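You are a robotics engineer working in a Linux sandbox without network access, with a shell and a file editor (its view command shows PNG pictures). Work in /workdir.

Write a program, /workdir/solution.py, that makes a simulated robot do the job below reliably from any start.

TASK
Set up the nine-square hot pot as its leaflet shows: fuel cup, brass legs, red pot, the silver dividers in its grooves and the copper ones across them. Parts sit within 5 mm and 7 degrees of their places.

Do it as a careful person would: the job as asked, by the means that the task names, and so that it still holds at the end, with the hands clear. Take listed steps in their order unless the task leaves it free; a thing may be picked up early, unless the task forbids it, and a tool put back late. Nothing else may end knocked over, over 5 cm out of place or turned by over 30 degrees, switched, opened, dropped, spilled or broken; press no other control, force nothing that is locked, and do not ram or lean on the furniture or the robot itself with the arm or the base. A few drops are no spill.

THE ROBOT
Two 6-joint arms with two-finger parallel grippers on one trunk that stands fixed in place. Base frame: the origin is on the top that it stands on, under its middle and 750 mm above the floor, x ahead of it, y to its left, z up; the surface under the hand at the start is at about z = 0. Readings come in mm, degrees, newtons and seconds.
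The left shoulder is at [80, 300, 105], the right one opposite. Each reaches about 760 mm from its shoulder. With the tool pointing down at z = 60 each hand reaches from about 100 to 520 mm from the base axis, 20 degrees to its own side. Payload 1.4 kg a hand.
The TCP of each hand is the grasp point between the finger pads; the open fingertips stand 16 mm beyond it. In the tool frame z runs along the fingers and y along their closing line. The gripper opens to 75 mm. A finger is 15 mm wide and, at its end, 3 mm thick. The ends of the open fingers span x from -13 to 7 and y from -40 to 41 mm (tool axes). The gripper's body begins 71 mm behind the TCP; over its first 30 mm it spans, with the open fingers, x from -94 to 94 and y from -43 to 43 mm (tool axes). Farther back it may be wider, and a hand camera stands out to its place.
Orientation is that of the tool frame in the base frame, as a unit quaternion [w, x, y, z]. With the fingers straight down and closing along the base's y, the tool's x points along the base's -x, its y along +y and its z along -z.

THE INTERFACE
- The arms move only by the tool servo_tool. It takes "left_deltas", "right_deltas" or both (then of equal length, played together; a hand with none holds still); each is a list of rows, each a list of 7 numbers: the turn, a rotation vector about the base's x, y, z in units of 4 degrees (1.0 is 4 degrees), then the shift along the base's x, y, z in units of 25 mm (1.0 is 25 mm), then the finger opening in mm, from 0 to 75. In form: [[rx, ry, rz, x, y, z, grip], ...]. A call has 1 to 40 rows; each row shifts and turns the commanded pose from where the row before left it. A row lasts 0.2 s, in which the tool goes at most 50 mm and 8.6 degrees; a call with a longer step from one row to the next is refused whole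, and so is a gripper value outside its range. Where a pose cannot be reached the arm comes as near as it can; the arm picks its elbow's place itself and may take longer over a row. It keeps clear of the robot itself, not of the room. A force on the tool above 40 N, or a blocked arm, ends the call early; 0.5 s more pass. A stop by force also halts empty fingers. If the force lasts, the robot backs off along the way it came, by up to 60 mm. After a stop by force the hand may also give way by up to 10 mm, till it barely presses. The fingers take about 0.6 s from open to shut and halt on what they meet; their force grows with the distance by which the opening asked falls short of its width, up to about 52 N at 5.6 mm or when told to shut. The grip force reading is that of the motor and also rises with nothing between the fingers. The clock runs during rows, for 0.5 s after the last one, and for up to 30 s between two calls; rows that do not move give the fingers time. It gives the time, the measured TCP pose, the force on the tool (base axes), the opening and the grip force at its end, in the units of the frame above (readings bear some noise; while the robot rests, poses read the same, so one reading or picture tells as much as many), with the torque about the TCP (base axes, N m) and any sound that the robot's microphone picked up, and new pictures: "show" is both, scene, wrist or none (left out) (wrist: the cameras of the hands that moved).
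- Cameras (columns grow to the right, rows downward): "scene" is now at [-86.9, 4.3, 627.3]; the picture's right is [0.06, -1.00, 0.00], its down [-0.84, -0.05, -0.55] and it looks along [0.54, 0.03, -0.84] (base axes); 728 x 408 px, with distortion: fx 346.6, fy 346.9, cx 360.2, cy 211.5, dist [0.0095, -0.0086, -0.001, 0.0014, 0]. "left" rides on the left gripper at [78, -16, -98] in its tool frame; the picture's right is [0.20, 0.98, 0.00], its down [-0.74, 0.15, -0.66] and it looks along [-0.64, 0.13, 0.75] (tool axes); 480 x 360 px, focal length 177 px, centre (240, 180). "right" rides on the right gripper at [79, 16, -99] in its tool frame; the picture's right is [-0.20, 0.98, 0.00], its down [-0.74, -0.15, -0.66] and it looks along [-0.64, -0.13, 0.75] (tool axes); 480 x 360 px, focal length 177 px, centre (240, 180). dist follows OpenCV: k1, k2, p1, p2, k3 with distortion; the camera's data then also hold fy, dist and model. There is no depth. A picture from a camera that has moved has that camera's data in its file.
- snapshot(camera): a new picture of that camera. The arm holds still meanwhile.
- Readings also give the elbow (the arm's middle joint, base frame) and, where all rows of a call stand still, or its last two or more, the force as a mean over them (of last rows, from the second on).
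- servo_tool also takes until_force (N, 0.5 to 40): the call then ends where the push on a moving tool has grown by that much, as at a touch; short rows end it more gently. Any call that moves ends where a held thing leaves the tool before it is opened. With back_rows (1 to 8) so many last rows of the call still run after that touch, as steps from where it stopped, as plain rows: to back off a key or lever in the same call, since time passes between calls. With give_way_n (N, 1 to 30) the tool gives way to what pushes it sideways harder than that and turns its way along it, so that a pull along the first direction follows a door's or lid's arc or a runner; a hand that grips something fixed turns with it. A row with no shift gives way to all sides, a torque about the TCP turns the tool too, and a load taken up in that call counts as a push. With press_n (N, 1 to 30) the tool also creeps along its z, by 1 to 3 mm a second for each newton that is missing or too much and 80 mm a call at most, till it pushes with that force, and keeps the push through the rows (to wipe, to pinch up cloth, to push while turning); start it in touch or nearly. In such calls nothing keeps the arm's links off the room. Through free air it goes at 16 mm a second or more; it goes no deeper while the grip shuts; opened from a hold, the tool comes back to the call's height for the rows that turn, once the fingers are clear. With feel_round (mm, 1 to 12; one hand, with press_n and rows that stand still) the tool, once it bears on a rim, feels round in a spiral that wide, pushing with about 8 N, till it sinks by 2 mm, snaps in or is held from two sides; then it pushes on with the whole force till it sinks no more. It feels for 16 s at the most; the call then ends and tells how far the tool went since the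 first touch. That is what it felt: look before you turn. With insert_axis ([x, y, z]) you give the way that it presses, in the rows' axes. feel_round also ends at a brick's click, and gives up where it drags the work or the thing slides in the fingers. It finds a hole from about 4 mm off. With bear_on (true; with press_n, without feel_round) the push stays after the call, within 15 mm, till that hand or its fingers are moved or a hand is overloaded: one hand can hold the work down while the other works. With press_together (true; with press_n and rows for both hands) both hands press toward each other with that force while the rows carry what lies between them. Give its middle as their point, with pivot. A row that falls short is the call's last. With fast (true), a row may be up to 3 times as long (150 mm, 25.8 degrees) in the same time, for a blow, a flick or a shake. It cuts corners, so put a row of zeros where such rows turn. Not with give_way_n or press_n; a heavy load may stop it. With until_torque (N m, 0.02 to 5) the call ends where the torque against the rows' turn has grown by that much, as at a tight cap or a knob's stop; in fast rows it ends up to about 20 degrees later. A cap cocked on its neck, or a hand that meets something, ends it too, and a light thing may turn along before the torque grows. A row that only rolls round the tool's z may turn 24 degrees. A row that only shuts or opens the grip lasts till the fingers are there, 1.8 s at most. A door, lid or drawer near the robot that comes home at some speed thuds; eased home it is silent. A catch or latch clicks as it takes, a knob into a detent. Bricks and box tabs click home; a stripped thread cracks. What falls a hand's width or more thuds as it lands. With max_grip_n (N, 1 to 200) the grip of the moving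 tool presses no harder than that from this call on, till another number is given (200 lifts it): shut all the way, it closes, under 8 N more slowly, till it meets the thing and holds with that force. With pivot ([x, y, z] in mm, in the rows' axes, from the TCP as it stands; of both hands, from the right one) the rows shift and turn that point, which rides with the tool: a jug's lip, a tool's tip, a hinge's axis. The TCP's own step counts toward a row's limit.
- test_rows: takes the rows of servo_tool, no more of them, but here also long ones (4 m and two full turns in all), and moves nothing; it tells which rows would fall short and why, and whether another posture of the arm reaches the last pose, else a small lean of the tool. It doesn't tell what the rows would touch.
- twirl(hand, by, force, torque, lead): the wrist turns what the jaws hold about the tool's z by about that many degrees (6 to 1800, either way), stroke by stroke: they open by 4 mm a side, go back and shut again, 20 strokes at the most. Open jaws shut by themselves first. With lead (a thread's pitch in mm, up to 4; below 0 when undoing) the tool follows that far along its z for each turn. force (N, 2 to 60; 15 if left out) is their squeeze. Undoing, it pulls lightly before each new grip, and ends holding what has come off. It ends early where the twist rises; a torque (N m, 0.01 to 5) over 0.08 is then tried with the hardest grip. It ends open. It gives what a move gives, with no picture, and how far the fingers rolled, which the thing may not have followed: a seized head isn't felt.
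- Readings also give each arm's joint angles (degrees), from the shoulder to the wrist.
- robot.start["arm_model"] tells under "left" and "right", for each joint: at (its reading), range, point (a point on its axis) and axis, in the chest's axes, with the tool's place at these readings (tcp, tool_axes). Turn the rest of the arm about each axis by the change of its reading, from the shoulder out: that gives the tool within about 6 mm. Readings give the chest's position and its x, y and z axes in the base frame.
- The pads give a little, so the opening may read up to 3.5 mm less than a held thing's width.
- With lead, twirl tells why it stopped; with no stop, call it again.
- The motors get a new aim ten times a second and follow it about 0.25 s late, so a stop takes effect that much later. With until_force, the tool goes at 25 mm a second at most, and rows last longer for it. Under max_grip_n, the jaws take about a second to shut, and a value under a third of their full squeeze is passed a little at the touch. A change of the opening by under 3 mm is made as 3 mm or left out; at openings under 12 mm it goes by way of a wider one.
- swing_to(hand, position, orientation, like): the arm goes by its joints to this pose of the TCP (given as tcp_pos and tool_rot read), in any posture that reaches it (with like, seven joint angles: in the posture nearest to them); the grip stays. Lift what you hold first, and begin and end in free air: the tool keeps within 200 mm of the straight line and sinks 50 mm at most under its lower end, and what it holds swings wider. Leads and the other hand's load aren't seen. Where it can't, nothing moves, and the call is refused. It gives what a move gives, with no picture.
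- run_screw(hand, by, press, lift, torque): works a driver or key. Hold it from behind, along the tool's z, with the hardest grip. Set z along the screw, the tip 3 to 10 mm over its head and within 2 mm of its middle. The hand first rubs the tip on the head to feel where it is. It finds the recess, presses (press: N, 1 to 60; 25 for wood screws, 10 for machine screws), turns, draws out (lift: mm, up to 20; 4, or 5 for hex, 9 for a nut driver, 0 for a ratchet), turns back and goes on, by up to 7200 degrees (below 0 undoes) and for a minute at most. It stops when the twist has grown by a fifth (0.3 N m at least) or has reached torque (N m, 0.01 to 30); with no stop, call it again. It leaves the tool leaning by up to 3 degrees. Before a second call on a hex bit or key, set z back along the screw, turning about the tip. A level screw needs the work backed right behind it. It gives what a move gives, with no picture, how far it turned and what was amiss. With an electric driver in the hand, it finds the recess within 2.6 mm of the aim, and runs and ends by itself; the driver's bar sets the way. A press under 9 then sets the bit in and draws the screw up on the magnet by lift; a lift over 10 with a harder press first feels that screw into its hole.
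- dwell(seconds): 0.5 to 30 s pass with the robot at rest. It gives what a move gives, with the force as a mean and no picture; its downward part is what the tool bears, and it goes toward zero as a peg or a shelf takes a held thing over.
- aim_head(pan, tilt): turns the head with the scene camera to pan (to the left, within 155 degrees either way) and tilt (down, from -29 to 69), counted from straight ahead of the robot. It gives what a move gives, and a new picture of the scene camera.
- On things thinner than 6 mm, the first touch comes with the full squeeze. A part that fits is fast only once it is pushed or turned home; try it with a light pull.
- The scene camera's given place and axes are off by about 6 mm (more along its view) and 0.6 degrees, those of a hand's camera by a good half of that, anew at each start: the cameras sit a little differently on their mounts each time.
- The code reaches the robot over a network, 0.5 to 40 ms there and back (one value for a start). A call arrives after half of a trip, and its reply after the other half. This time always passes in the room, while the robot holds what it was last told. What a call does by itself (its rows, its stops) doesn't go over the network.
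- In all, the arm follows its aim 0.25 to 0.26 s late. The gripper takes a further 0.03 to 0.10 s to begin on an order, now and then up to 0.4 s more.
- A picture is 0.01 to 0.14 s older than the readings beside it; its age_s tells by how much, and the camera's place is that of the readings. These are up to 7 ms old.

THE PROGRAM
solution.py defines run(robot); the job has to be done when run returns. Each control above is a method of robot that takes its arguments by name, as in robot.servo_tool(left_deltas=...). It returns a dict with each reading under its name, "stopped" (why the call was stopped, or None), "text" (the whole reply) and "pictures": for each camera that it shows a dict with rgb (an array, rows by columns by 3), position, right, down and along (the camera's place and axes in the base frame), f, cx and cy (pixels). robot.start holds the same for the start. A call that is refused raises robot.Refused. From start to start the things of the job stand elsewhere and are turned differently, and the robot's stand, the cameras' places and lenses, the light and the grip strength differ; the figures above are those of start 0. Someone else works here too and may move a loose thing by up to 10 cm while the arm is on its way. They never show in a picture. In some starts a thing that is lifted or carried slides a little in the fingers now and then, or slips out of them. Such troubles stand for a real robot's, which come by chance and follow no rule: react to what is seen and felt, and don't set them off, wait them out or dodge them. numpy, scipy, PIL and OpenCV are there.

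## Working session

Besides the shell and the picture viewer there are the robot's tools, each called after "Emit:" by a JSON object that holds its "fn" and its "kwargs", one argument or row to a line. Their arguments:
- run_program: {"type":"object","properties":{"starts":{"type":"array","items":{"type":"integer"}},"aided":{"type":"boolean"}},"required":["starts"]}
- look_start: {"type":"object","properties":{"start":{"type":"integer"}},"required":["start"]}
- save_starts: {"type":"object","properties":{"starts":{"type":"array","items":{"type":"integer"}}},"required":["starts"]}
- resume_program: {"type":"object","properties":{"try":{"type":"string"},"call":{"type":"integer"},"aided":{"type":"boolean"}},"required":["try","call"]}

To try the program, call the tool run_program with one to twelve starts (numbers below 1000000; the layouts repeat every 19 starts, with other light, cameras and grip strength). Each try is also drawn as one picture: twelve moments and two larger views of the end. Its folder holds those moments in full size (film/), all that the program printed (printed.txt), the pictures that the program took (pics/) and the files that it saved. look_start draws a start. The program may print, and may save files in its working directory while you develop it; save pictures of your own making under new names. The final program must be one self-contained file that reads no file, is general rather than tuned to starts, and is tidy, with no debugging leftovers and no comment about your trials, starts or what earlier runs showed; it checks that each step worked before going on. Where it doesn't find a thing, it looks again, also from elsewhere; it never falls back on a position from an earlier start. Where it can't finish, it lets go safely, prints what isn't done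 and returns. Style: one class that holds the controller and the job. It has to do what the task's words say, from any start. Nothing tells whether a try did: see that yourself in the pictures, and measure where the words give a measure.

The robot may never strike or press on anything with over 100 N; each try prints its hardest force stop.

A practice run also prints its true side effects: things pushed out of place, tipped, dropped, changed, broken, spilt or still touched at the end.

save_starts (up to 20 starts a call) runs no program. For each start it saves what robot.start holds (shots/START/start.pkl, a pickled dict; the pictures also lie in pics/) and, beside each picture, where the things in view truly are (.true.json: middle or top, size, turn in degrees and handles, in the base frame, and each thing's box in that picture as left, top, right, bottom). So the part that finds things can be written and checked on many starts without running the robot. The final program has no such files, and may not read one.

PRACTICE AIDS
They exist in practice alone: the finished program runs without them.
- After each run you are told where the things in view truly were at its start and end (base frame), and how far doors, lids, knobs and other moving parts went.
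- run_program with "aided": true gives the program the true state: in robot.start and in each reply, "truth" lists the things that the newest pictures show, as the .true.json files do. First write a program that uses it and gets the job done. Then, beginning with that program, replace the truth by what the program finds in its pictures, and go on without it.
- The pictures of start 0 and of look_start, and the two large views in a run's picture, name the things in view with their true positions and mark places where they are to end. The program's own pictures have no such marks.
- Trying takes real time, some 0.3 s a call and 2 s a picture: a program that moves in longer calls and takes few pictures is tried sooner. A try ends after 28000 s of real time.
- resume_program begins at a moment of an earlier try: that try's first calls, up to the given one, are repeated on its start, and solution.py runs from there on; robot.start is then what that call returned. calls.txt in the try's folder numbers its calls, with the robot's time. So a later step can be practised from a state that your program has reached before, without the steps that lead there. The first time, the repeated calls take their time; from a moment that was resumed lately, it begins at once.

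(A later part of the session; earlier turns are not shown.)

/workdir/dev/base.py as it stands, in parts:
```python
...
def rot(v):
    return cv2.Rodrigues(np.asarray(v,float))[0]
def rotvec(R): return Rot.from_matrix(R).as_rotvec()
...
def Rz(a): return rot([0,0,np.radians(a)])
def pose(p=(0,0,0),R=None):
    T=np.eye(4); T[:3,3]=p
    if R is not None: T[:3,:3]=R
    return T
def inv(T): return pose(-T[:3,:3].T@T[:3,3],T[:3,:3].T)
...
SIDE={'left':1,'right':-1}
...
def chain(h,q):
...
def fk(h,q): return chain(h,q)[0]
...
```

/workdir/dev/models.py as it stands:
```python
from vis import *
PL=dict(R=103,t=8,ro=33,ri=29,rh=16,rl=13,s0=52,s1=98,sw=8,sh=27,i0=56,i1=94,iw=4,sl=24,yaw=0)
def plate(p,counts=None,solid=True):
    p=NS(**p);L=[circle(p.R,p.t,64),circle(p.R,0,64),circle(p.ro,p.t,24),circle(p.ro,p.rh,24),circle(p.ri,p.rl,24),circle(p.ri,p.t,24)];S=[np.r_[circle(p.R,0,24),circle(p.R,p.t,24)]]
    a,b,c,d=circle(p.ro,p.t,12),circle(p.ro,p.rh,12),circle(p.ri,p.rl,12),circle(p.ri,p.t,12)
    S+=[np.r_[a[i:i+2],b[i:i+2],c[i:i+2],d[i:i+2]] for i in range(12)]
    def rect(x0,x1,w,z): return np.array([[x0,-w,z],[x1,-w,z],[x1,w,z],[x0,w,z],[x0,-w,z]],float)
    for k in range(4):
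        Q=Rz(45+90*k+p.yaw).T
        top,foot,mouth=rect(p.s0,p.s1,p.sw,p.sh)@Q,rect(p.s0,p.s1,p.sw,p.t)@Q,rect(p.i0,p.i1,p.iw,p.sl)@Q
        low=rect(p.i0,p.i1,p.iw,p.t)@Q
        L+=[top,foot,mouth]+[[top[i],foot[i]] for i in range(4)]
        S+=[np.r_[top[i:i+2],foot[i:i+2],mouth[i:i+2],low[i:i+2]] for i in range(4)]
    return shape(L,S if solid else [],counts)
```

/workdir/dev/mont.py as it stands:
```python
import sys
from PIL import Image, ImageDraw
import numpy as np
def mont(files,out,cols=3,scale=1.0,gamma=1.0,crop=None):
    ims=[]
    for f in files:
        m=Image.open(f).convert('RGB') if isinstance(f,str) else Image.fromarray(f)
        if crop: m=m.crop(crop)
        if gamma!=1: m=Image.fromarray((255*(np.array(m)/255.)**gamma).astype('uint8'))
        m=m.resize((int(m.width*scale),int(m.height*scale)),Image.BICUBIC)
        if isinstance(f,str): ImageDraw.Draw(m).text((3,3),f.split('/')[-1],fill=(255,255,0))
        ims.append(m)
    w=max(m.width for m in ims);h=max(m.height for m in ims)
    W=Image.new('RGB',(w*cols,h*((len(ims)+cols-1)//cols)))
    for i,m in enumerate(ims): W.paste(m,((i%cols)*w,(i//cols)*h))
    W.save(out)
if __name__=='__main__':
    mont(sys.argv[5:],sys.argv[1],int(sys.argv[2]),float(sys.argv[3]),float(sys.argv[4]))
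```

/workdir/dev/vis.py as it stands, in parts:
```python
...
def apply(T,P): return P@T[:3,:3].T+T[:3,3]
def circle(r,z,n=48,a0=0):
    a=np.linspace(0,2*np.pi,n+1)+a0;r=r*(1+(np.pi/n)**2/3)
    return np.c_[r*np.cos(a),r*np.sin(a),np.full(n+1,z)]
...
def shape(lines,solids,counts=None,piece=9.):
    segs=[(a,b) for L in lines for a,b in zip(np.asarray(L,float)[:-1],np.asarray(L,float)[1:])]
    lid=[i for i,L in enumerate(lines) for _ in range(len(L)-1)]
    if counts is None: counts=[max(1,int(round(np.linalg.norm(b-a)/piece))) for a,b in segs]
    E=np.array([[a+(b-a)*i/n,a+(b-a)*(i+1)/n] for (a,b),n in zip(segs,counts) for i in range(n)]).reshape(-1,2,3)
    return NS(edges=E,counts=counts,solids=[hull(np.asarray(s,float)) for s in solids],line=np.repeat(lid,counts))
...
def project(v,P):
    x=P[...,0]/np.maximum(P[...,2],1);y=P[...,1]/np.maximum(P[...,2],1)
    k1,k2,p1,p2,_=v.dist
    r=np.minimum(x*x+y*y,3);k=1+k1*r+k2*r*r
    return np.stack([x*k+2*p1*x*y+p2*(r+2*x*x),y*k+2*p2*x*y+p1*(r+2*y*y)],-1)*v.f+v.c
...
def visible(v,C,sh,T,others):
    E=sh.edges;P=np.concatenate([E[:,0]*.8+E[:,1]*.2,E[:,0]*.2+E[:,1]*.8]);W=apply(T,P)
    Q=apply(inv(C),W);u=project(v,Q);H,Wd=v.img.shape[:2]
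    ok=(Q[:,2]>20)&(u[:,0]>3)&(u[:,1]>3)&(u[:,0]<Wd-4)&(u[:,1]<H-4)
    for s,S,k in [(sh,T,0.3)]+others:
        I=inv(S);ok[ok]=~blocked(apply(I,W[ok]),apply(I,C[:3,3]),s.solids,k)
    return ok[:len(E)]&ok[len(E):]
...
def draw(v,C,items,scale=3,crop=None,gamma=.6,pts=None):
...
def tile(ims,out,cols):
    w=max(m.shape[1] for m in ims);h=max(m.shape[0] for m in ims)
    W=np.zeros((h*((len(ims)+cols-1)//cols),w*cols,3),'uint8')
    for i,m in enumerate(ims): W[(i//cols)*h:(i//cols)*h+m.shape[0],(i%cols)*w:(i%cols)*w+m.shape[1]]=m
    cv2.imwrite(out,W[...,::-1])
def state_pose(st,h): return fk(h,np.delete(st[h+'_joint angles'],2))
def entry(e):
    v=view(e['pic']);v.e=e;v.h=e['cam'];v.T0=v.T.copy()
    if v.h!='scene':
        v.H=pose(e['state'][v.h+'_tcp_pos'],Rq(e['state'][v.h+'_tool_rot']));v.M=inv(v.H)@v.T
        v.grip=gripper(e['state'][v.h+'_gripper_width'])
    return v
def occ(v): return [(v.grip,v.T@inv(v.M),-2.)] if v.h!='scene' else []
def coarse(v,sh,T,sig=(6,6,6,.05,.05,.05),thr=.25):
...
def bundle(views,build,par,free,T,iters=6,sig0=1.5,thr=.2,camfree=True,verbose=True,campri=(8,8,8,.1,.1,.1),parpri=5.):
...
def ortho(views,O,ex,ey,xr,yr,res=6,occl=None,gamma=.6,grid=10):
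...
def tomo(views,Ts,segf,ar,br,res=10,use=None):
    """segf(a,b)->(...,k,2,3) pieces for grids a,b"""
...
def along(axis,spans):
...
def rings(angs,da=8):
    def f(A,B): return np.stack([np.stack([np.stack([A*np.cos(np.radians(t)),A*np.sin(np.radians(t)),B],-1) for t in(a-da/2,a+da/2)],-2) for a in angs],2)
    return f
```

View /workdir/dev/a.png

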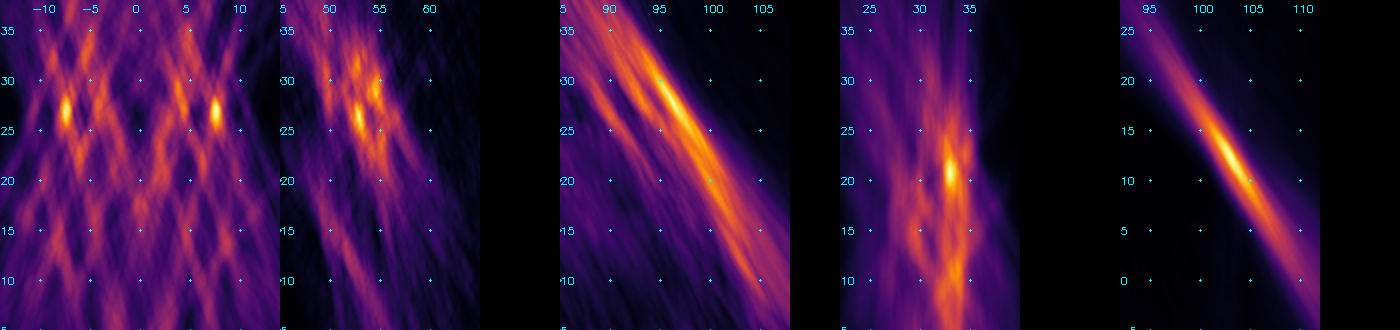

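```bash
cd /workdir/dev; cat > t3.py <<'E'
from models import *
L=pickle.load(open('/workdir/runs/004_start17/log.pkl','rb'))
V=[entry(e) for e in L if e['tag']=='plate']
T=pose([239,41,0],Rz(73));sh=plate({**PL,'t':12,'rh':21,'rl':18,'ri':29.5,'s1':96.5,'sw':7.6})
for v in V: coarse(v,sh,T)
p=bundle(V,plate,{**PL,'t':12,'rh':21,'rl':18,'ri':29.5,'s1':96.5,'sw':7.6},['t','ro','rh','s0','s1','sw'],T,iters=10,sig0=1.5)
Ts=[T@pose(R=Rz(45+90*k)) for k in range(4)]
c=[]
for v in V:
    for S in Ts:
        C=apply(inv(S),v.T[:3,3]);u=project(v,apply(inv(v.T)@S,np.array([[52,0,27.],[97,0,27]])))
        if u[:,1].min()>8 and u[:,1].max()<140: c.append((np.linalg.norm(C-[75,0,27]),C,v,S))
c.sort(key=lambda x:x[0])
ims=[]
for d,C,v,S in c[:9]:
    print(C);im=ortho([v],apply(S,np.array([0,0,27.])),S[:3,0],S[:3,1],(42,106),(-16,16),8,grid=5).astype(float)
    ims.append(np.clip((im-15)*2.2,0,255).astype('uint8'))
tile(ims,'a.png',3)
E
python3 t3.py
```

```text
[(293, 0.94, 0.41), (235, 0.88, 0.36), (221, 0.85, 0.43), (205, 0.83, 0.43), (194, 0.79, 0.41), (224, 0.87, 0.39), (202, 0.85, 0.4), (255, 0.82, 0.41), (253, 0.91, 0.39), (235, 0.9, 0.42), (291, 0.93, 0.39), (202, 0.9, 0.41), (219, 0.94, 0.38), (200, 0.92, 0.4), (184, 0.86, 0.4), (207, 0.9, 0.42), (235, 0.9, 0.42), (236, 0.93, 0.36), (248, 0.93, 0.37)]
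t=12.15(0.05) ro=32.99(0.02) rh=20.79(0.07) s0=52.04(0.03) s1=96.43(0.05) sw=7.56(0.02)
[128.53  44.87 160.14]
[ 14.6  -39.28 161.3 ]
[117.2  -61.03 162.59]
[ 12.77 -43.99 164.48]
[ 27.65 -39.09 173.22]
[ 27.43  40.97 173.45]
[  8.59 -45.28 169.67]
[-14.6   39.28 161.3 ]
[  3.13 -48.22 170.98]/workdir/dev/vis.py:139: RuntimeWarning: All-NaN slice encountered
  im=np.nan_to_num(np.nanmedian(acc,0)).clip(0,255).astype('uint8')
```

View /workdir/dev/a.png

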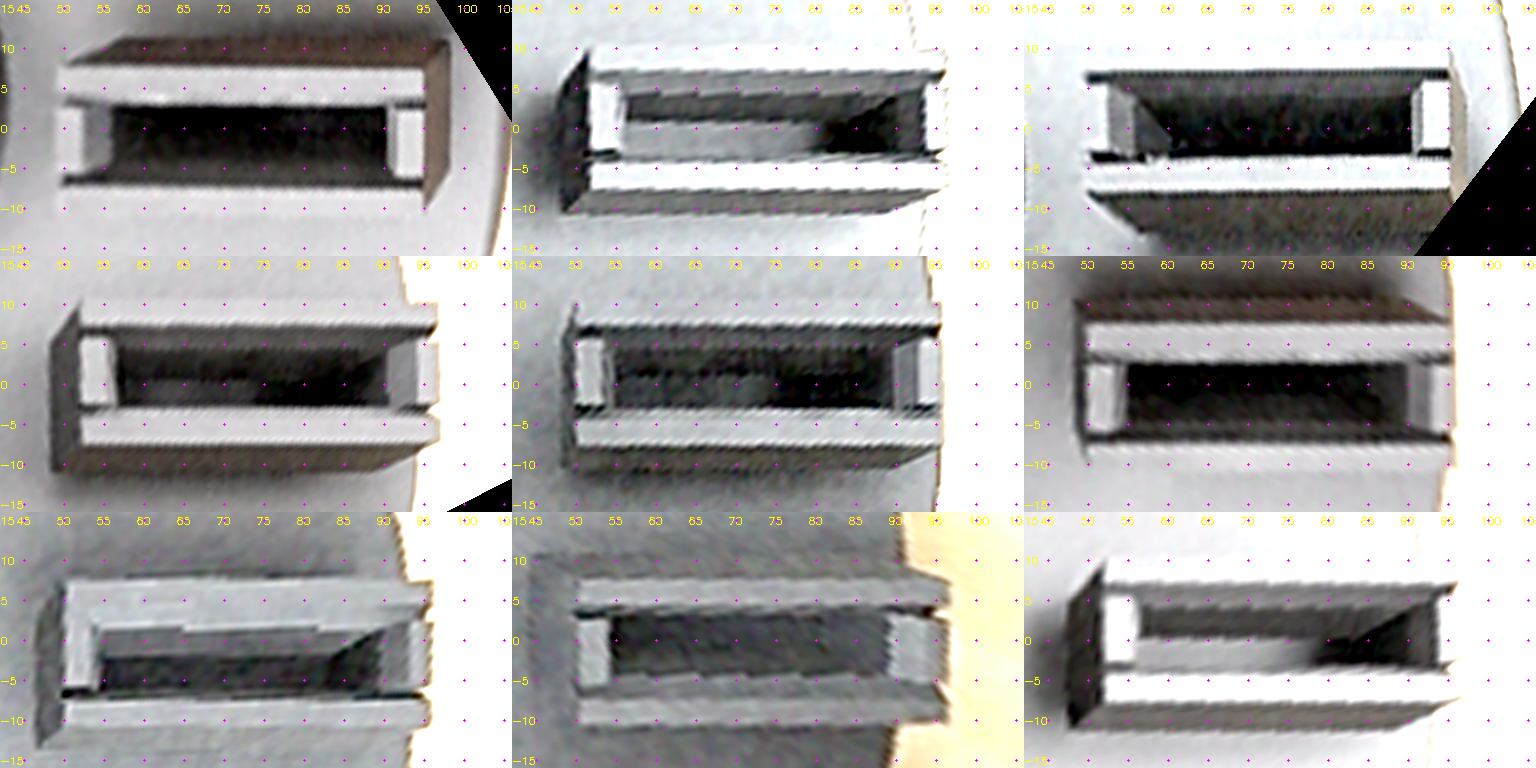

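```bash
cd /workdir/dev; cat > models.py <<'E'
from vis import *
PL=dict(R=103,t=8,ro=33,ri=30,rh=16,rf=29.5,s0=50,s1=95,sw=9,sh=27,iw=5.3,e0=53.5,e1=91.5,eh=27,fw=9)
def plate(p,counts=None,solid=True):
    p=NS(**p);L=[circle(p.R,p.t,64),circle(p.R,0,64),circle(p.ro,p.t,24),circle(p.ro,p.rh,24),circle(p.ri,p.rh,24),circle(p.rf,p.t,24)];S=[np.r_[circle(p.R,0,24),circle(p.R,p.t,24)]]
    a,b,c,d=circle(p.ro,p.t,12),circle(p.ro,p.rh,12),circle(p.ri,p.rh,12),circle(p.rf,p.t,12)
    S+=[np.r_[a[i:i+2],b[i:i+2],c[i:i+2],d[i:i+2]] for i in range(12)]
    def rect(x0,x1,w,z): return np.array([[x0,-w,z],[x1,-w,z],[x1,w,z],[x0,w,z],[x0,-w,z]],float)
    for k in range(4):
        Q=Rz(45+90*k).T
        top,foot,mouth=rect(p.s0,p.s1,p.sw,p.sh)@Q,rect(p.s0,p.s1,p.fw,p.t)@Q,rect(p.e0,p.e1,p.iw,p.sh)@Q
        low=rect(p.e0+1,p.e1-1,4,p.t)@Q
        L+=[top,foot,mouth]+[[top[i],foot[i]] for i in range(4)]
        S+=[np.r_[top[i:i+2],foot[i:i+2],mouth[i:i+2],low[i:i+2]] for i in range(4)]
    return shape(L,S if solid else [],counts)
E
cat > t3.py <<'E'
from models import *
L=pickle.load(open('/workdir/runs/004_start17/log.pkl','rb'))
V=[entry(e) for e in L if e['tag']=='plate']
T=pose([239,41,0],Rz(73));sh=plate(PL)
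for v in V: coarse(v,sh,T)
p=bundle(V,plate,PL,['t','ro','ri','rf','rh','s0','s1','sw','iw','e0','e1','fw'],T,iters=12,sig0=1.5)
Ts=[T@pose(R=Rz(45+90*k)) for k in range(4)]
c=[]
for v in V:
    for S in Ts:
        C=apply(inv(S),v.T[:3,3]);u=project(v,apply(inv(v.T)@S,np.array([[52,0,27.],[97,0,27]])))
        if u[:,1].min()>8 and u[:,1].max()<140: c.append((np.linalg.norm(C-[75,0,27]),C,v,S))
c.sort(key=lambda x:x[0])
ims=[]
for d,C,v,S in c[:6]:
    im=ortho([v],apply(S,np.array([0,0,27.])),S[:3,0],S[:3,1],(42,106),(-16,16),8,grid=5).astype(float)
    ims.append(np.clip((im-15)*1.9,0,255).astype('uint8'))
tile(ims,'a.png',3)
tile([tomo(V,Ts,along(0,[(62,74),(74,86)]),(-14,14),(2,35)),tomo(V,Ts,along(1,[(-3,3)]),(45,65),(2,35)),tomo(V,Ts,along(1,[(-3,3)]),(85,108),(2,35)),tomo(V,[T],rings(range(0,360,20)),(22,40),(2,35))],'/workdir/dev/b.png',4)
a,b=cv2.imread('a.png'),cv2.imread('b.png');tile([a[...,::-1],b[...,::-1]],'a.png',1)
for v in V:
    Ht=v.T@inv(v.M);print(v.h,Ht[:3,3]-v.H[:3,3],np.degrees(rotvec(Ht[:3,:3]@v.H[:3,:3].T)))
E
python3 t3.py 2>/dev/null
```

```text
[(292, 0.96, 0.34), (246, 0.91, 0.3), (228, 0.89, 0.31), (211, 0.91, 0.3), (198, 0.88, 0.32), (233, 0.89, 0.3), (209, 0.92, 0.31), (254, 0.92, 0.34), (243, 0.95, 0.37), (244, 0.92, 0.36), (294, 0.94, 0.31), (212, 0.94, 0.29), (226, 0.92, 0.28), (212, 0.94, 0.29), (190, 0.92, 0.33), (216, 0.85, 0.39), (236, 0.94, 0.29), (241, 0.89, 0.29), (254, 0.98, 0.29)]
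t=11.54(0.05) ro=34.00(0.03) ri=30.59(0.03) rf=29.29(0.03) rh=15.62(0.06) s0=50.89(0.03) s1=96.10(0.04) sw=9.08(0.02) iw=5.76(0.02) e0=54.12(0.05) e1=93.08(0.07) fw=8.70(0.03)
[(5.2, 28.2, 0.75), (5.8, 27.0, 0.75), (-5.8, 27.2, 0.74), (3.8, 24.2, 0.73), (-3.8, 24.4, 0.72), (-9.0, 27.0, 0.7), (7.8, 21.8, 0.64), (7.6, 21.0, 0.64), (9.0, 27.0, 0.63), (2.2, 18.4, 0.63), (-7.6, 22.4, 0.62), (-2.2, 19.2, 0.62)]
[(54.0, 27.0, 0.81), (50.8, 26.8, 0.8), (56.0, 23.8, 0.79), (54.4, 21.0, 0.61), (50.6, 12.8, 0.61), (54.2, 23.6, 0.56), (56.4, 19.8, 0.55), (56.6, 15.4, 0.51), (52.8, 9.4, 0.47), (47.8, 32.8, 0.46)]
[(96.2, 27.0, 0.86), (93.0, 27.2, 0.75), (90.6, 24.8, 0.74), (100.6, 17.6, 0.71), (92.4, 31.8, 0.69), (101.4, 16.2, 0.69), (102.6, 11.8, 0.65), (103.4, 10.6, 0.65), (90.0, 34.2, 0.6), (86.8, 35.0, 0.53), (87.8, 33.8, 0.53), (105.0, 13.0, 0.53)]
[(34.2, 21.0, 0.71), (31.4, 21.0, 0.66), (35.4, 12.6, 0.59), (28.8, 17.8, 0.58), (34.0, 16.6, 0.57), (28.6, 13.2, 0.57), (33.4, 8.6, 0.57), (33.8, 12.8, 0.54), (34.8, 6.6, 0.52), (30.8, 14.4, 0.51), (32.8, 4.2, 0.51), (31.2, 16.8, 0.49)]
left [ 1.46  2.63 -7.27] [ 2.94 -0.33 -2.82]
left [ 1.71  1.79 -6.59] [ 2.03  0.06 -3.07]
left [ 1.49  2.04 -6.68] [ 2.21  0.56 -3.13]
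left [ 1.43  2.39 -7.05] [ 2.25  0.63 -3.07]
left [ 3.74  3.11 -6.95] [ 2.09  0.19 -2.76]
left [ 3.4   3.09 -7.64] [ 2.15  0.06 -2.84]
left [ 4.05  4.13 -8.38] [ 2.26  0.09 -2.76]
left [ 0.68  1.29 -7.69] [ 1.33 -0.2  -2.59]
left [ 3.05  2.01 -9.43] [ 2.76 -0.74 -2.4 ]
left [ 5.27  4.42 -8.37] [ 3.72  0.07 -2.57]
right [-1.36 11.91 -0.51] [ 0.56 -1.08  2.88]
right [ 3.73  6.43 -4.39] [ 1.21 -0.94  2.8 ]
right [ 2.82  2.76 -4.21] [ 1.06 -1.    2.74]
right [ 3.32 10.28 -5.48] [ 1.25 -0.53  2.48]
right [-1.71 13.11 -6.18] [1.   0.14 2.57]
right [-4.9   7.19 -5.  ] [2.58 0.74 2.35]
right [-6.87 10.93 -0.98] [ 1.63 -1.29  2.44]
right [ 0.21 11.41  0.85] [ 0.31 -1.71  2.55]
right [ 3.2   6.23 -1.75] [-0.06 -0.4   2.5 ]
```

View /workdir/dev/a.png

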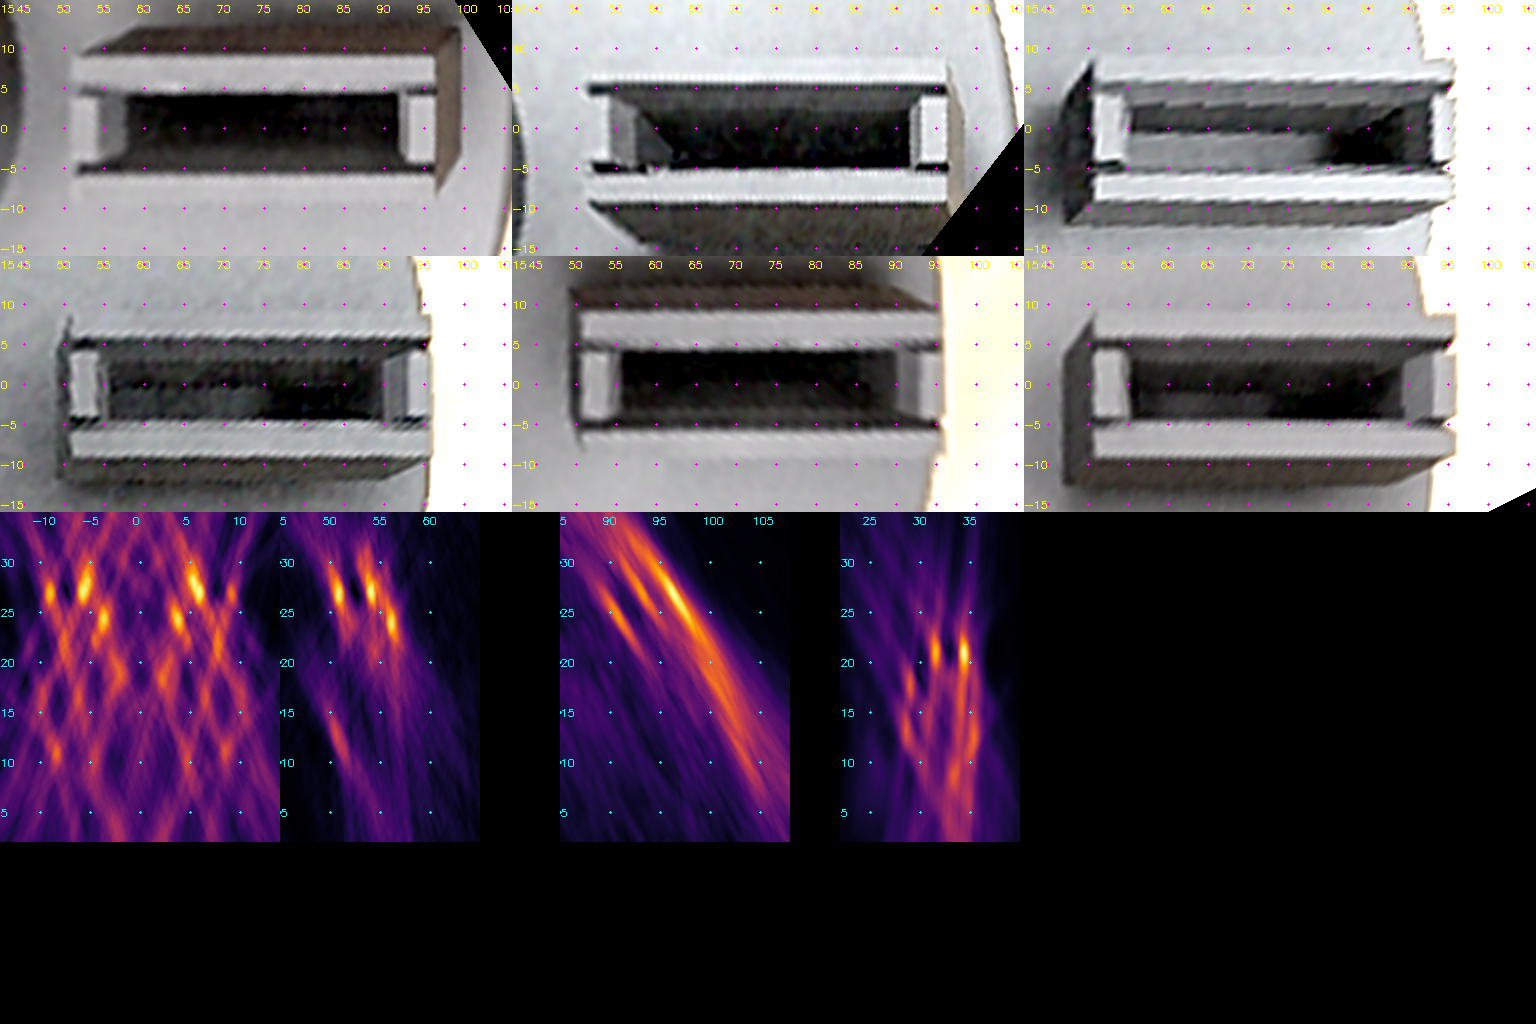

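```bash
cd /workdir/dev; cat > models.py <<'E'
from vis import *
PL=dict(R=103,t=12,ro=34.3,ri=31.3,rh=21,rf=28.8,rl=18,s0=51,s1=96,sw=9,sh=27,iw=5.9,e0=54,e1=93,mw=3.9,m0=56,m1=91,mh=24)
def rect(x0,x1,w,z): return np.array([[x0,-w,z],[x1,-w,z],[x1,w,z],[x0,w,z],[x0,-w,z]],float)
def plate(p,counts=None,solid=True):
    p=NS(**p);L=[circle(p.R,p.t,64),circle(p.R,0,64),circle(p.ro,p.t,24),circle(p.ro,p.rh,24),circle(p.ri,p.rh,24),circle(p.rf,p.t,24),circle(p.rf,p.rl,24)];S=[np.r_[circle(p.R,0,24),circle(p.R,p.t,24)]]
    C=[circle(p.ro,p.t,12),circle(p.ro,p.rh,12),circle(p.ri,p.rh,12),circle(p.rf,p.t,12),circle(p.rf,p.rl,12)]
    S+=[np.concatenate([c[i:i+2] for c in C]) for i in range(12)]
    for k in range(4):
        Q=Rz(45+90*k).T
        top,foot,mouth,neck,low=[r@Q for r in(rect(p.s0,p.s1,p.sw,p.sh),rect(p.s0,p.s1,p.sw,p.t),rect(p.e0,p.e1,p.iw,p.sh),rect(p.m0,p.m1,p.mw,p.mh),rect(p.m0,p.m1,p.mw,p.t))]
        L+=[top,foot,mouth,neck]+[[top[i],foot[i]] for i in range(4)]
        S+=[np.r_[top[i:i+2],foot[i:i+2],mouth[i:i+2],low[i:i+2],neck[i:i+2]] for i in range(4)]
    return shape(L,S if solid else [],counts)
PO=dict(ro=100.5,ri=96.5,h=64,rb=100,rf=94,f=4,hx=132,hw=22,hz=62,hw0=28)
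def pot(p,counts=None,solid=True):
    p=NS(**p);L=[circle(p.ro,p.h,64),circle(p.ri,p.h,64),circle(p.rb,0,64),circle(p.rf,p.f,64)];S=[]
    C=[circle(p.ro,p.h,32),circle(p.ri,p.h,32),circle(p.rb,0,32),circle(p.rf,0,32)]
    S+=[np.concatenate([c[i:i+2] for c in C]) for i in range(32)]+[np.r_[circle(p.rf,0,24),circle(p.rf,p.f,24)]]
    for s in(1,-1):
        L+=[np.array([[98,p.hw0,p.hz],[p.hx,p.hw,p.hz],[p.hx,-p.hw,p.hz],[98,-p.hw0,p.hz]])*[s,1,1]]
    return shape(L,S if solid else [],counts)
E
cat > t3.py <<'E'
from models import *
L=pickle.load(open('/workdir/runs/004_start17/log.pkl','rb'))
V=[entry(e) for e in L if e['tag']=='plate']
T=pose([239,41,0],Rz(73));sh=plate(PL)
for v in V: coarse(v,sh,T)
p=bundle(V,plate,PL,[k for k in PL if k not in('R','sh')],T,iters=8,sig0=1.)
pickle.dump([(v.h,v.e['state'],v.T,v.M,v.H) for v in V],open('plateposes.pkl','wb'))
V=[entry(e) for e in L if e['tag']=='pot']
T=pose([320,291,0],Rz(-2));sh=pot(PO)
for v in V: coarse(v,sh,T)
p=bundle(V,pot,PO,['ri','rb','rf','f','hx','hw','hz','hw0'],T,iters=12,sig0=2.5)
sh=pot(p)
tile([draw(v,v.T,[(sh,T,visible(v,v.T,sh,T,occ(v)))],2,(70,0,410,200),gamma=.9) for v in V],'/workdir/dev/a.png',2)
E
python3 t3.py 2>/dev/null
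```

```text
[(351, 0.96, 0.32), (300, 0.95, 0.26), (275, 0.94, 0.21), (256, 0.96, 0.21), (242, 0.95, 0.2), (281, 0.93, 0.22), (253, 0.96, 0.25), (307, 0.94, 0.29), (292, 0.98, 0.31), (289, 0.96, 0.3), (353, 0.97, 0.28), (258, 0.96, 0.2), (273, 0.96, 0.19), (258, 0.96, 0.18), (224, 0.96, 0.17), (256, 0.96, 0.17), (283, 0.98, 0.22), (287, 0.95, 0.23), (303, 0.99, 0.25)]
t=11.86(0.05) ro=34.46(0.02) ri=31.52(0.02) rh=20.92(0.05) rf=29.04(0.02) rl=17.72(0.07) s0=50.99(0.03) s1=96.29(0.04) sw=9.02(0.02) iw=5.77(0.02) e0=54.25(0.05) e1=93.30(0.07) mw=3.76(0.02) m0=56.20(0.05) m1=91.21(0.07) mh=24.13(0.05)
[(147, 0.96, 0.38), (170, 0.94, 0.23), (146, 0.95, 0.2), (150, 0.97, 0.23), (146, 0.97, 0.22), (149, 0.95, 0.23), (157, 0.97, 0.24), (192, 0.95, 0.32)]
ri=96.39(0.03) rb=97.50(0.16) rf=94.46(0.09) f=6.06(0.20) hx=130.70(0.09) hw=20.36(0.11) hz=58.75(0.12) hw0=26.51(0.13)
```

View /workdir/dev/a.png

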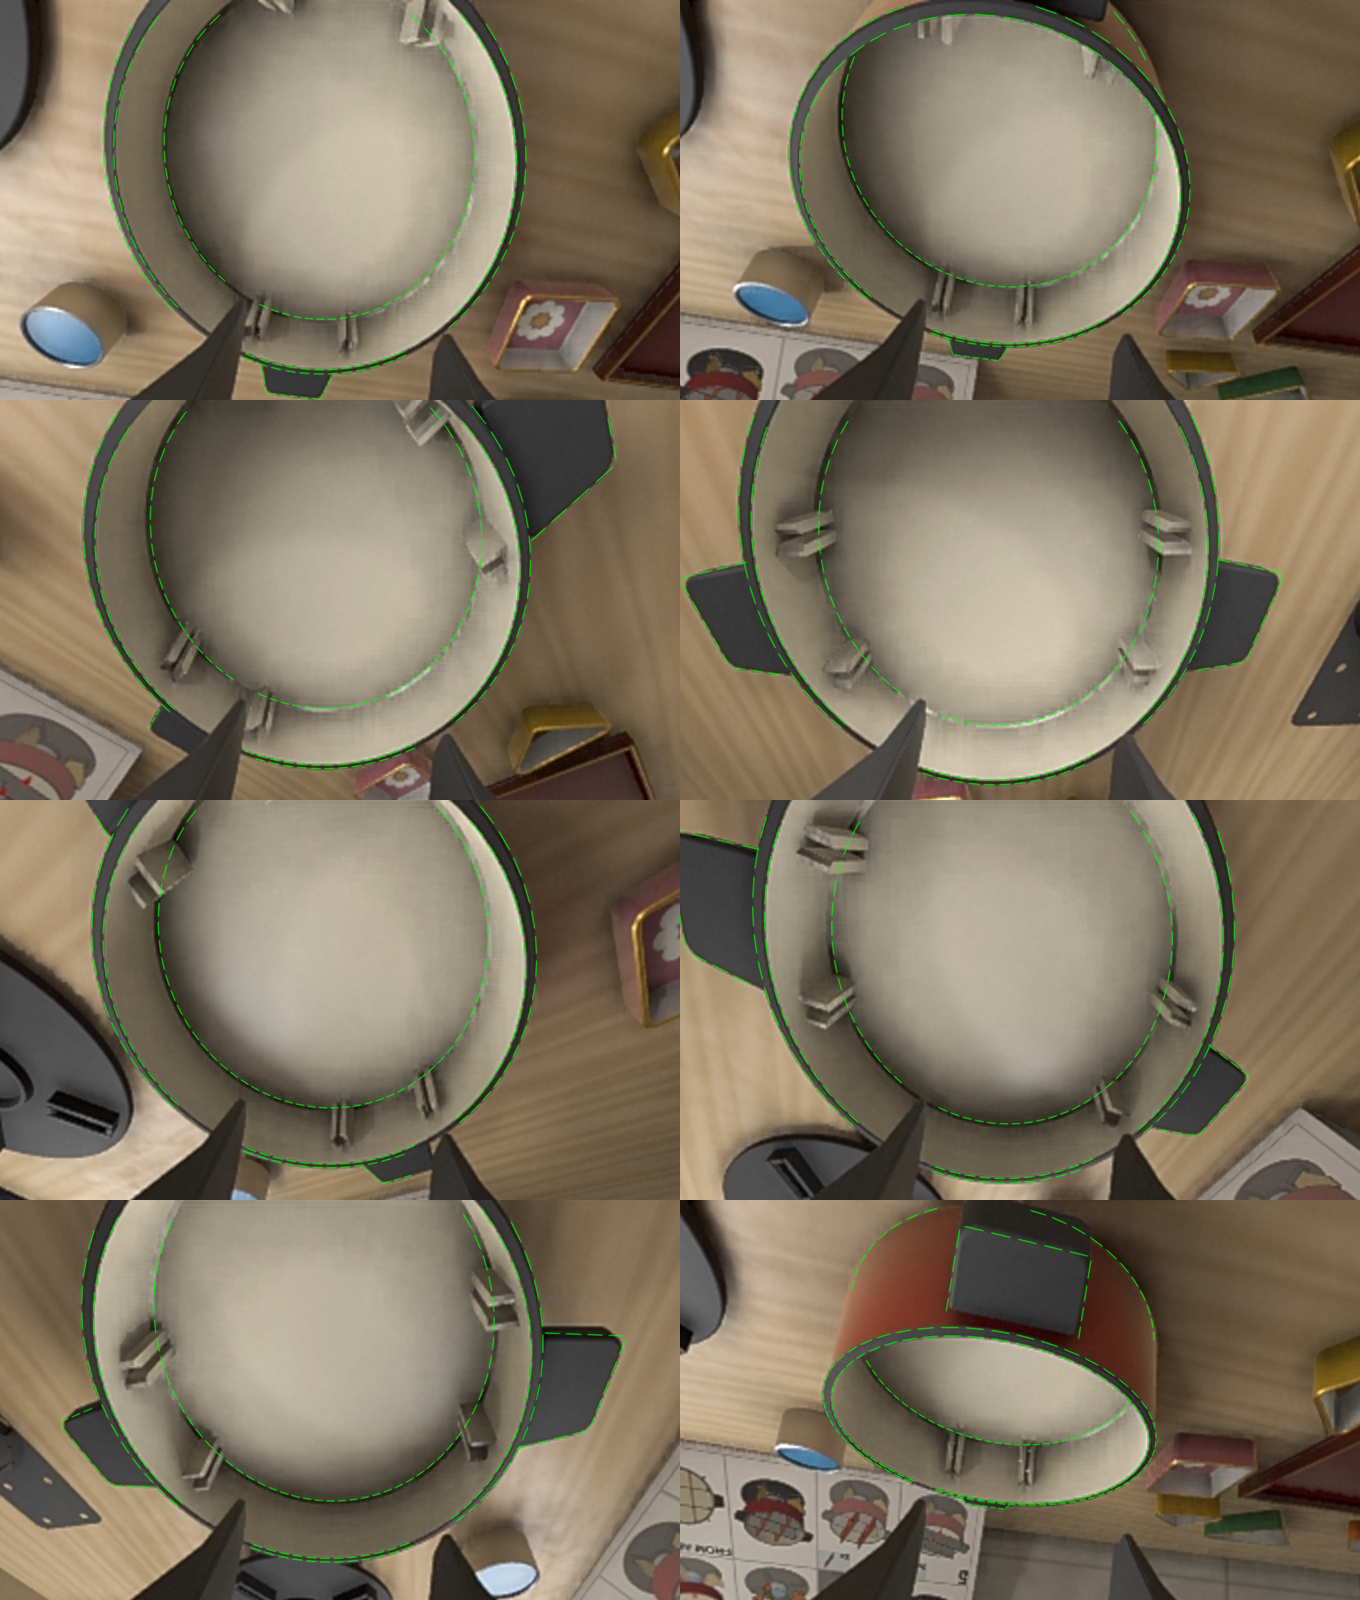

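```bash
cd /workdir/dev; cat > t4.py <<'E'
from models import *
from scipy.optimize import least_squares
D=pickle.load(open('plateposes.pkl','rb'))
def grav(h,q):
    T,P,A=chain(h,q)
    pts=[(P[1]+P[2])/2,(P[2]+P[3])/2,P[3],P[4],apply(T,np.array([-44,0,-110.]))];m=[1.2,1.0,.4,.4,.7];first=[1,2,3,4,5]
    tau=np.zeros(6)
    for p,mm,f in zip(pts,m,first):
        for j in range(f+1): tau[j]+=A[j]@np.cross((p-P[j])/1000,[0,0,-9.81*mm])
    return tau
for h in SIDE:
  d=[x for x in D if x[0]==h];M0=np.mean([x[3] for x in d],0)
  print(h,'mount spread',np.std([x[3][:3,3] for x in d],0),'fk vs read',np.std([(state_pose(x[1],h)-x[4])[:3,3] for x in d],0))
  for name,sig in [('off',np.r_[[2]*6,[1e-4]*6,[2]*3,[.3]*3,[1]*3,[.5]*3]),('off+sag',np.r_[[2]*6,[.3,.3,.3,1,1,1],[2]*3,[.3]*3,[1]*3,[.5]*3]),('off+sag+base',np.r_[[2]*6,[.3,.3,.3,1,1,1],[3]*3,[.5]*3,[4]*3,[1.5]*3])]:
    def res(x,show=False):
        x=x*sig;o=[]
        for _,st,C,M,H in d:
            q=np.delete(st[h+'_joint angles'],2);E=inv(fk(h,q))@H
            T=pose([60,300*SIDE[h],0])@pose(x[18:21],rot(np.radians(x[21:24])))@pose([-60,-300*SIDE[h],0])@fk(h,q+x[:6]+x[6:12]*grav(h,q))@E@pose(x[12:15],rot(np.radians(x[15:18])))@M
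            r=np.r_[C[:3,3]-T[:3,3],np.degrees(rotvec(C[:3,:3]@T[:3,:3].T))];o.append(r)
            if show: print('   ',q,r)
        return np.array(o)
    s=least_squares(lambda x:np.r_[(res(x)/[.7,.7,.7,.2,.2,.2]).ravel(),x],np.zeros(24))
    print(name,'rms',res(s.x).std(0),'\n  ',s.x*sig)
  res(s.x,True)
E
python3 t4.py
```

```text
left mount spread [0.45 0.45 0.26] fk vs read [0.15 0.18 0.26]
off rms [0.65 0.81 0.41 0.09 0.16 0.15] 
   [-0.12  0.31 -0.57  1.6   0.51 -2.98 -0.   -0.    0.    0.   -0.   -0.    0.2  -2.05  3.32 -0.06 -0.17  0.1   2.87 -0.18 -1.48  0.85 -0.02  0.01]
off+sag rms [0.64 0.67 0.41 0.1  0.14 0.15] 
   [-0.12  0.28 -1.39  1.6   0.53 -2.98  0.    0.    0.15  0.37 -0.38 -0.    0.27 -2.1   3.86 -0.06 -0.16  0.1   2.8  -0.18 -1.17  0.85 -0.01  0.01]
off+sag+base rms [0.46 0.27 0.22 0.09 0.1  0.13] 
   [ 0.17  0.18 -0.49  2.03  0.08 -2.47  0.    0.02 -0.03  0.55  0.14 -0.    0.11 -1.69  3.71 -0.15 -0.21  0.19  7.75  0.4  -3.63  0.8  -0.58 -0.1 ]
    [ 55.3 -14.8 103.2  72.1  93.4   9.6] [-0.5   0.21  0.43 -0.01  0.03 -0.15]
    [51.4 20.3 78.3 81.  90.3  6.8] [-0.64 -0.17 -0.21 -0.2  -0.23 -0.13]
    [44.6 17.1 93.4 70.1 90.  44.4] [-0.19 -0.32  0.26  0.03  0.14 -0.21]
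    [ 42.2  10.  104.4  65.8  90.1  71.8] [-0.39  0.02  0.08  0.02  0.08 -0.17]
    [51.1 25.5 86.  68.1 90.1  6.6] [ 0.92 -0.16 -0.02 -0.09 -0.05  0.17]
    [ 59.4  25.1  84.9  70.1  90.  -30.3] [ 0.04 -0.39 -0.17 -0.01 -0.07  0.07]
    [ 65.6  19.1  93.   68.3  89.9 -64.1] [-0.    0.48 -0.15  0.1  -0.07  0.17]
    [ 45.4  10.3  97.2  69.9  65.7 -83.8] [ 0.15  0.14 -0.04  0.15  0.09  0.03]
    [ 49.8 -14.1 124.2  40.7  84.5  -9.1] [ 0.24 -0.12 -0.36 -0.01 -0.02  0.07]
    [ 62.5  -3.1 111.9  58.7 111.7  59.9] [0.6  0.32 0.05 0.04 0.06 0.05]
right mount spread [0.98 0.89 0.24] fk vs read [0.27 0.21 0.11]
off rms [0.81 0.4  0.42 0.08 0.07 0.15] 
   [-0.03  0.13  0.29 -1.48 -0.98 -2.49 -0.    0.   -0.    0.    0.    0.   -5.85  1.34  1.77 -0.19 -0.2  -0.08 -1.77  0.03 -0.38 -0.46 -0.81 -0.  ]
off+sag rms [0.67 0.45 0.3  0.08 0.06 0.15] 
   [-0.05 -0.44  0.8  -1.48 -0.99 -2.51 -0.    0.04 -0.07  0.37  0.09  0.   -5.8   1.42  2.35 -0.18 -0.21 -0.08 -1.51  0.63 -0.28 -0.48 -0.8  -0.  ]
off+sag+base rms [0.52 0.25 0.18 0.05 0.04 0.14] 
   [-0.32 -0.52  0.32 -1.07 -0.8  -2.83  0.    0.04 -0.06  0.39  0.17 -0.   -6.11  1.65  2.27 -0.28 -0.24 -0.21 -4.99  2.35 -2.14 -0.44 -0.59 -0.18]
    [64.5  0.6 89.5 70.9 96.2 18.2] [-0.97  0.17  0.26  0.08 -0.02  0.18]
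    [53.  30.6 74.4 74.8 90.3 52.9] [-0.4   0.12 -0.04  0.04 -0.05  0.22]
    [51.7 22.9 88.  69.4 90.  81.5] [-0.38 -0.19 -0.37 -0.05  0.04  0.18]
    [57.7 42.8 58.6 78.5 90.1 13. ] [ 0.93  0.01 -0.02  0.05  0.01 -0.07]
    [ 64.7  43.8  54.5  81.4  90.  -24.9] [ 0.01  0.2   0.12  0.06 -0.04 -0.09]
    [ 70.3  36.9  66.4  76.7  90.  -59.4] [-0.04  0.12  0.08  0.01 -0.   -0.11]
    [ 54.1  23.3  80.4  70.   66.2 -74.5] [-0.01 -0.55 -0.22 -0.03  0.08 -0.05]
    [ 59.7   0.6 111.4  38.2  89.3  -0.6] [ 0.16  0.34  0.08 -0.09  0.03 -0.16]
    [ 68.8  13.8  93.1  63.3 112.8  66.7] [ 0.54 -0.14  0.04  0.05  0.06 -0.01]
```

```bash
cd /workdir/dev; cat > t5.py <<'E'
from models import *
from mont import mont
L=pickle.load(open('/workdir/runs/004_start17/log.pkl','rb'))
for h in SIDE:
    V=[entry(e) for e in L if e['cam']==h]
    s=SIDE[h];m=np.array([79,-16.3*s,-99.5])
    A=np.concatenate([np.c_[v.H[:3,:3],np.eye(3)] for v in V]);b=np.concatenate([v.T[:3,3]-v.H[:3,3] for v in V])
    x=np.linalg.lstsq(A,b,rcond=None)[0];print(h,x,(A@x-b).std())
    print(np.mean([v.M[:3,:3] for v in V],0).T.round(4).tolist(),np.std([v.M[:3,:3] for v in V],0).max(),[v.e['state'][h+'_gripper_width'] for v in V[:5]])
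mont([L[i]['pic']['rgb'] for i in (0,2,5,9)],'a.png',2,2.6,.45,crop=(80,130,400,330))
E
python3 t5.py
```

```text
left [ 79.   -16.34 -99.6    0.01   0.82   0.17] 0.16496567756974834
[[0.2028, 0.9792, 0.0007], [-0.7378, 0.1532, -0.6574], [-0.6438, 0.1328, 0.7535]] 0.0011235281343447382 [74.9, 39.9, 19.9, 5.9, 0.0]
right [ 78.93  16.47 -99.52   0.57  -1.68  -0.35] 0.16398339701970757
[[-0.2028, 0.9792, 0.0011], [-0.7386, -0.1523, -0.6567], [-0.6429, -0.134, 0.7541]] 0.0009186348360776451 [74.9, 39.9, 19.9, 5.9, 0.0]
```

View /workdir/dev/a.png

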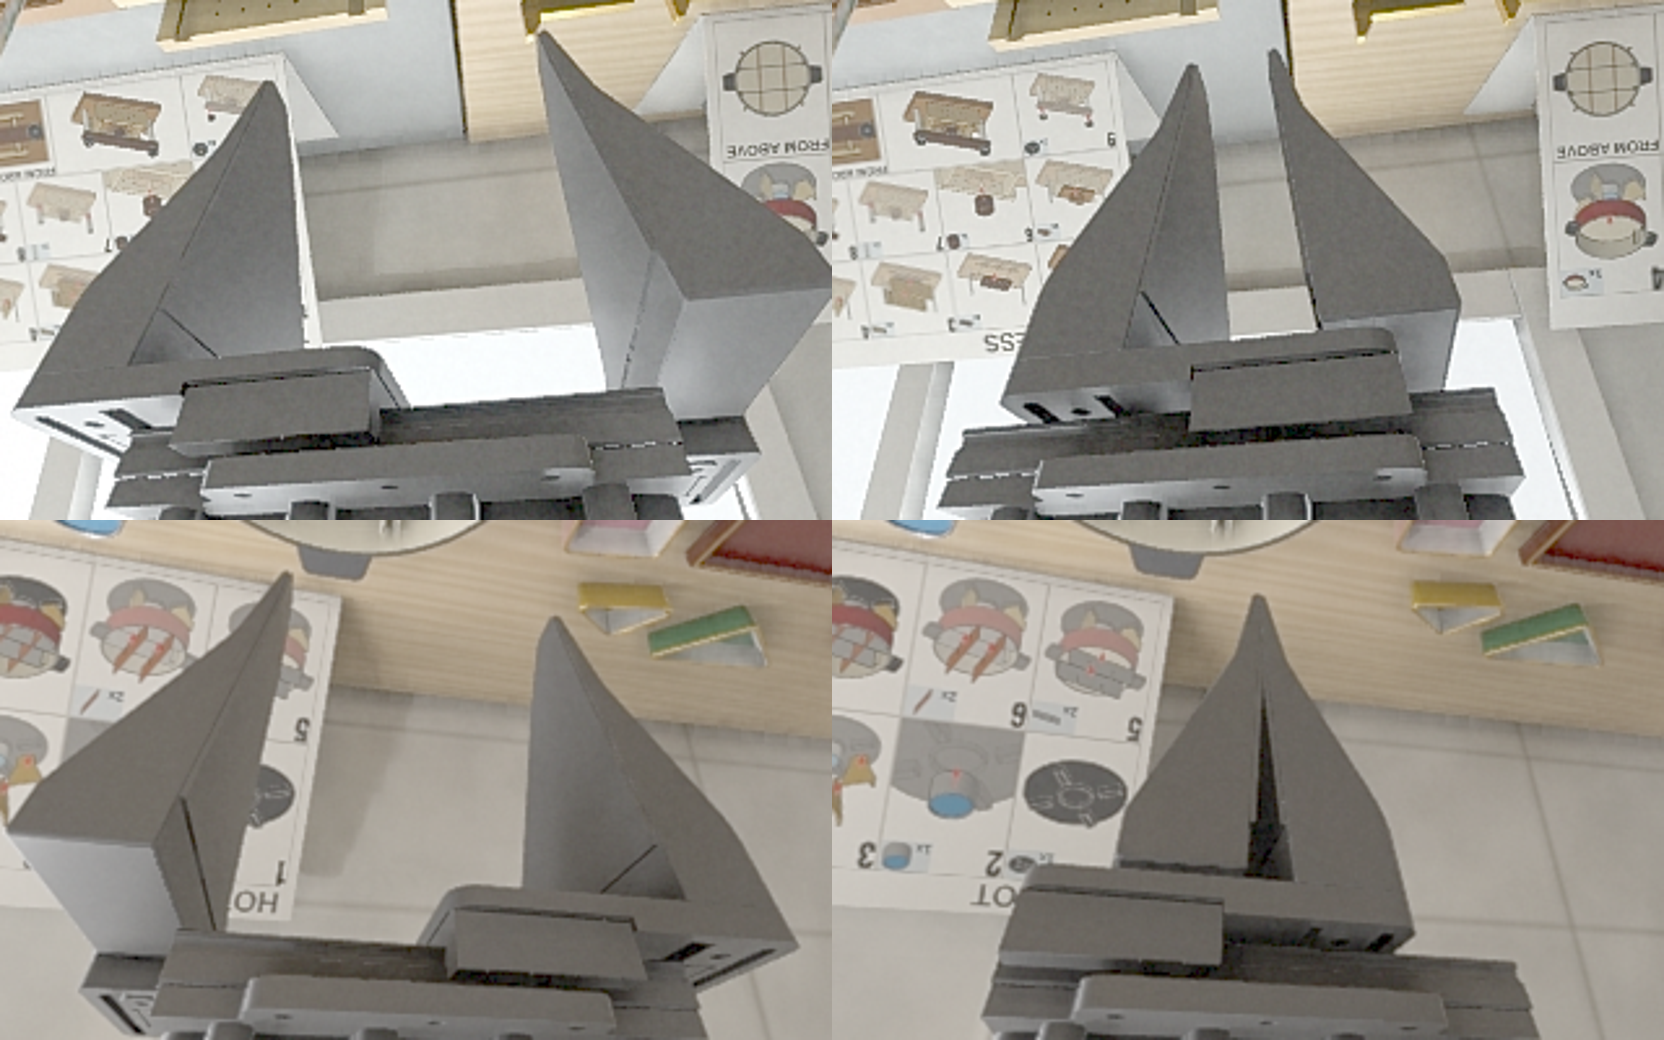

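```bash
cd /workdir/dev; cat > t6.py <<'E'
from models import *
L=pickle.load(open('/workdir/runs/004_start17/log.pkl','rb'))
def mount(h):
    s=SIDE[h];R=np.array([[.2028*s,.9792,0],[-.7382,.1528*s,-.657],[-.6433,.1333*s,.7538]]).T;U,_,V=np.linalg.svd(R)
    return pose([79,-16.4*s,-99.55],U@V)
v=entry(L[0]);M=mount('right')
def ray(x,y): return M[:3,:3]@np.r_[(np.array([80+(x+.5)/2.6-.5,130+(y+.5)/2.6-.5])-v.c)/v.f,1]
def tri(a,b,s):
    r1,r2=ray(*a),ray(b[0]-832,b[1]);o1=M[:3,3]-[0,s*37.45,0];o2=M[:3,3]-[0,s*9.95,0]
    t=np.linalg.lstsq(np.c_[r1,-r2],o2-o1,rcond=None)[0];return o1+t[0]*r1,np.linalg.norm(o1+t[0]*r1-o2-t[1]*r2)
for n,a,b,s in [('tip',(541,32),(1273,50),1),('k1',(585,97),(1297,103),1),('k2',(775,210),(1422,235),1),('bo',(836,287),(1461,302),1),('bi',(688,299),(1320,322),1),
  ('tip',(270,81),(1193,65),-1),('k1',(235,132),(1168,122),-1),('k2',(85,288),(1058,262),-1),('bo',(13,407),(1001,401),-1),('bi',(128,366),(1125,349),-1),('ki',(163,308),(1143,291),-1),('rear',(284,105),(1207,90),-1),('pl',(380,440),(1412,415),-1)]:
    print(n,s,*tri(a,b,s))
E
python3 t6.py
```

```text
tip 1 [11.49 -0.27 11.72] 0.04461871787169748
k1 1 [  9.03   4.06 -15.46] 3.04066503357856
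k2 1 [ 13.76  21.44 -54.82] 0.4449562453089171
bo 1 [  9.86  24.38 -65.78] 0.6938930578325151
bi 1 [ 13.74   3.6  -67.35] 0.4525431395403036
tip -1 [11.98 -3.31 10.55] 0.058289826750437694
k1 -1 [10.7  -8.6  -9.28] 1.6507814058153978
k2 -1 [ 17.08 -19.48 -56.17] 1.4834322726557276
bo -1 [ 12.6  -25.1  -73.57] 0.934043105148117
bi -1 [ 14.24  -5.75 -69.55] 0.20203525202463601
ki -1 [ 12.72  -5.34 -59.2 ] 0.07865768267954648
rear -1 [ 5.66 -0.64  6.44] 0.1306709167251943
pl -1 [  6.97  33.89 -79.76] 1.3290823872617812
```

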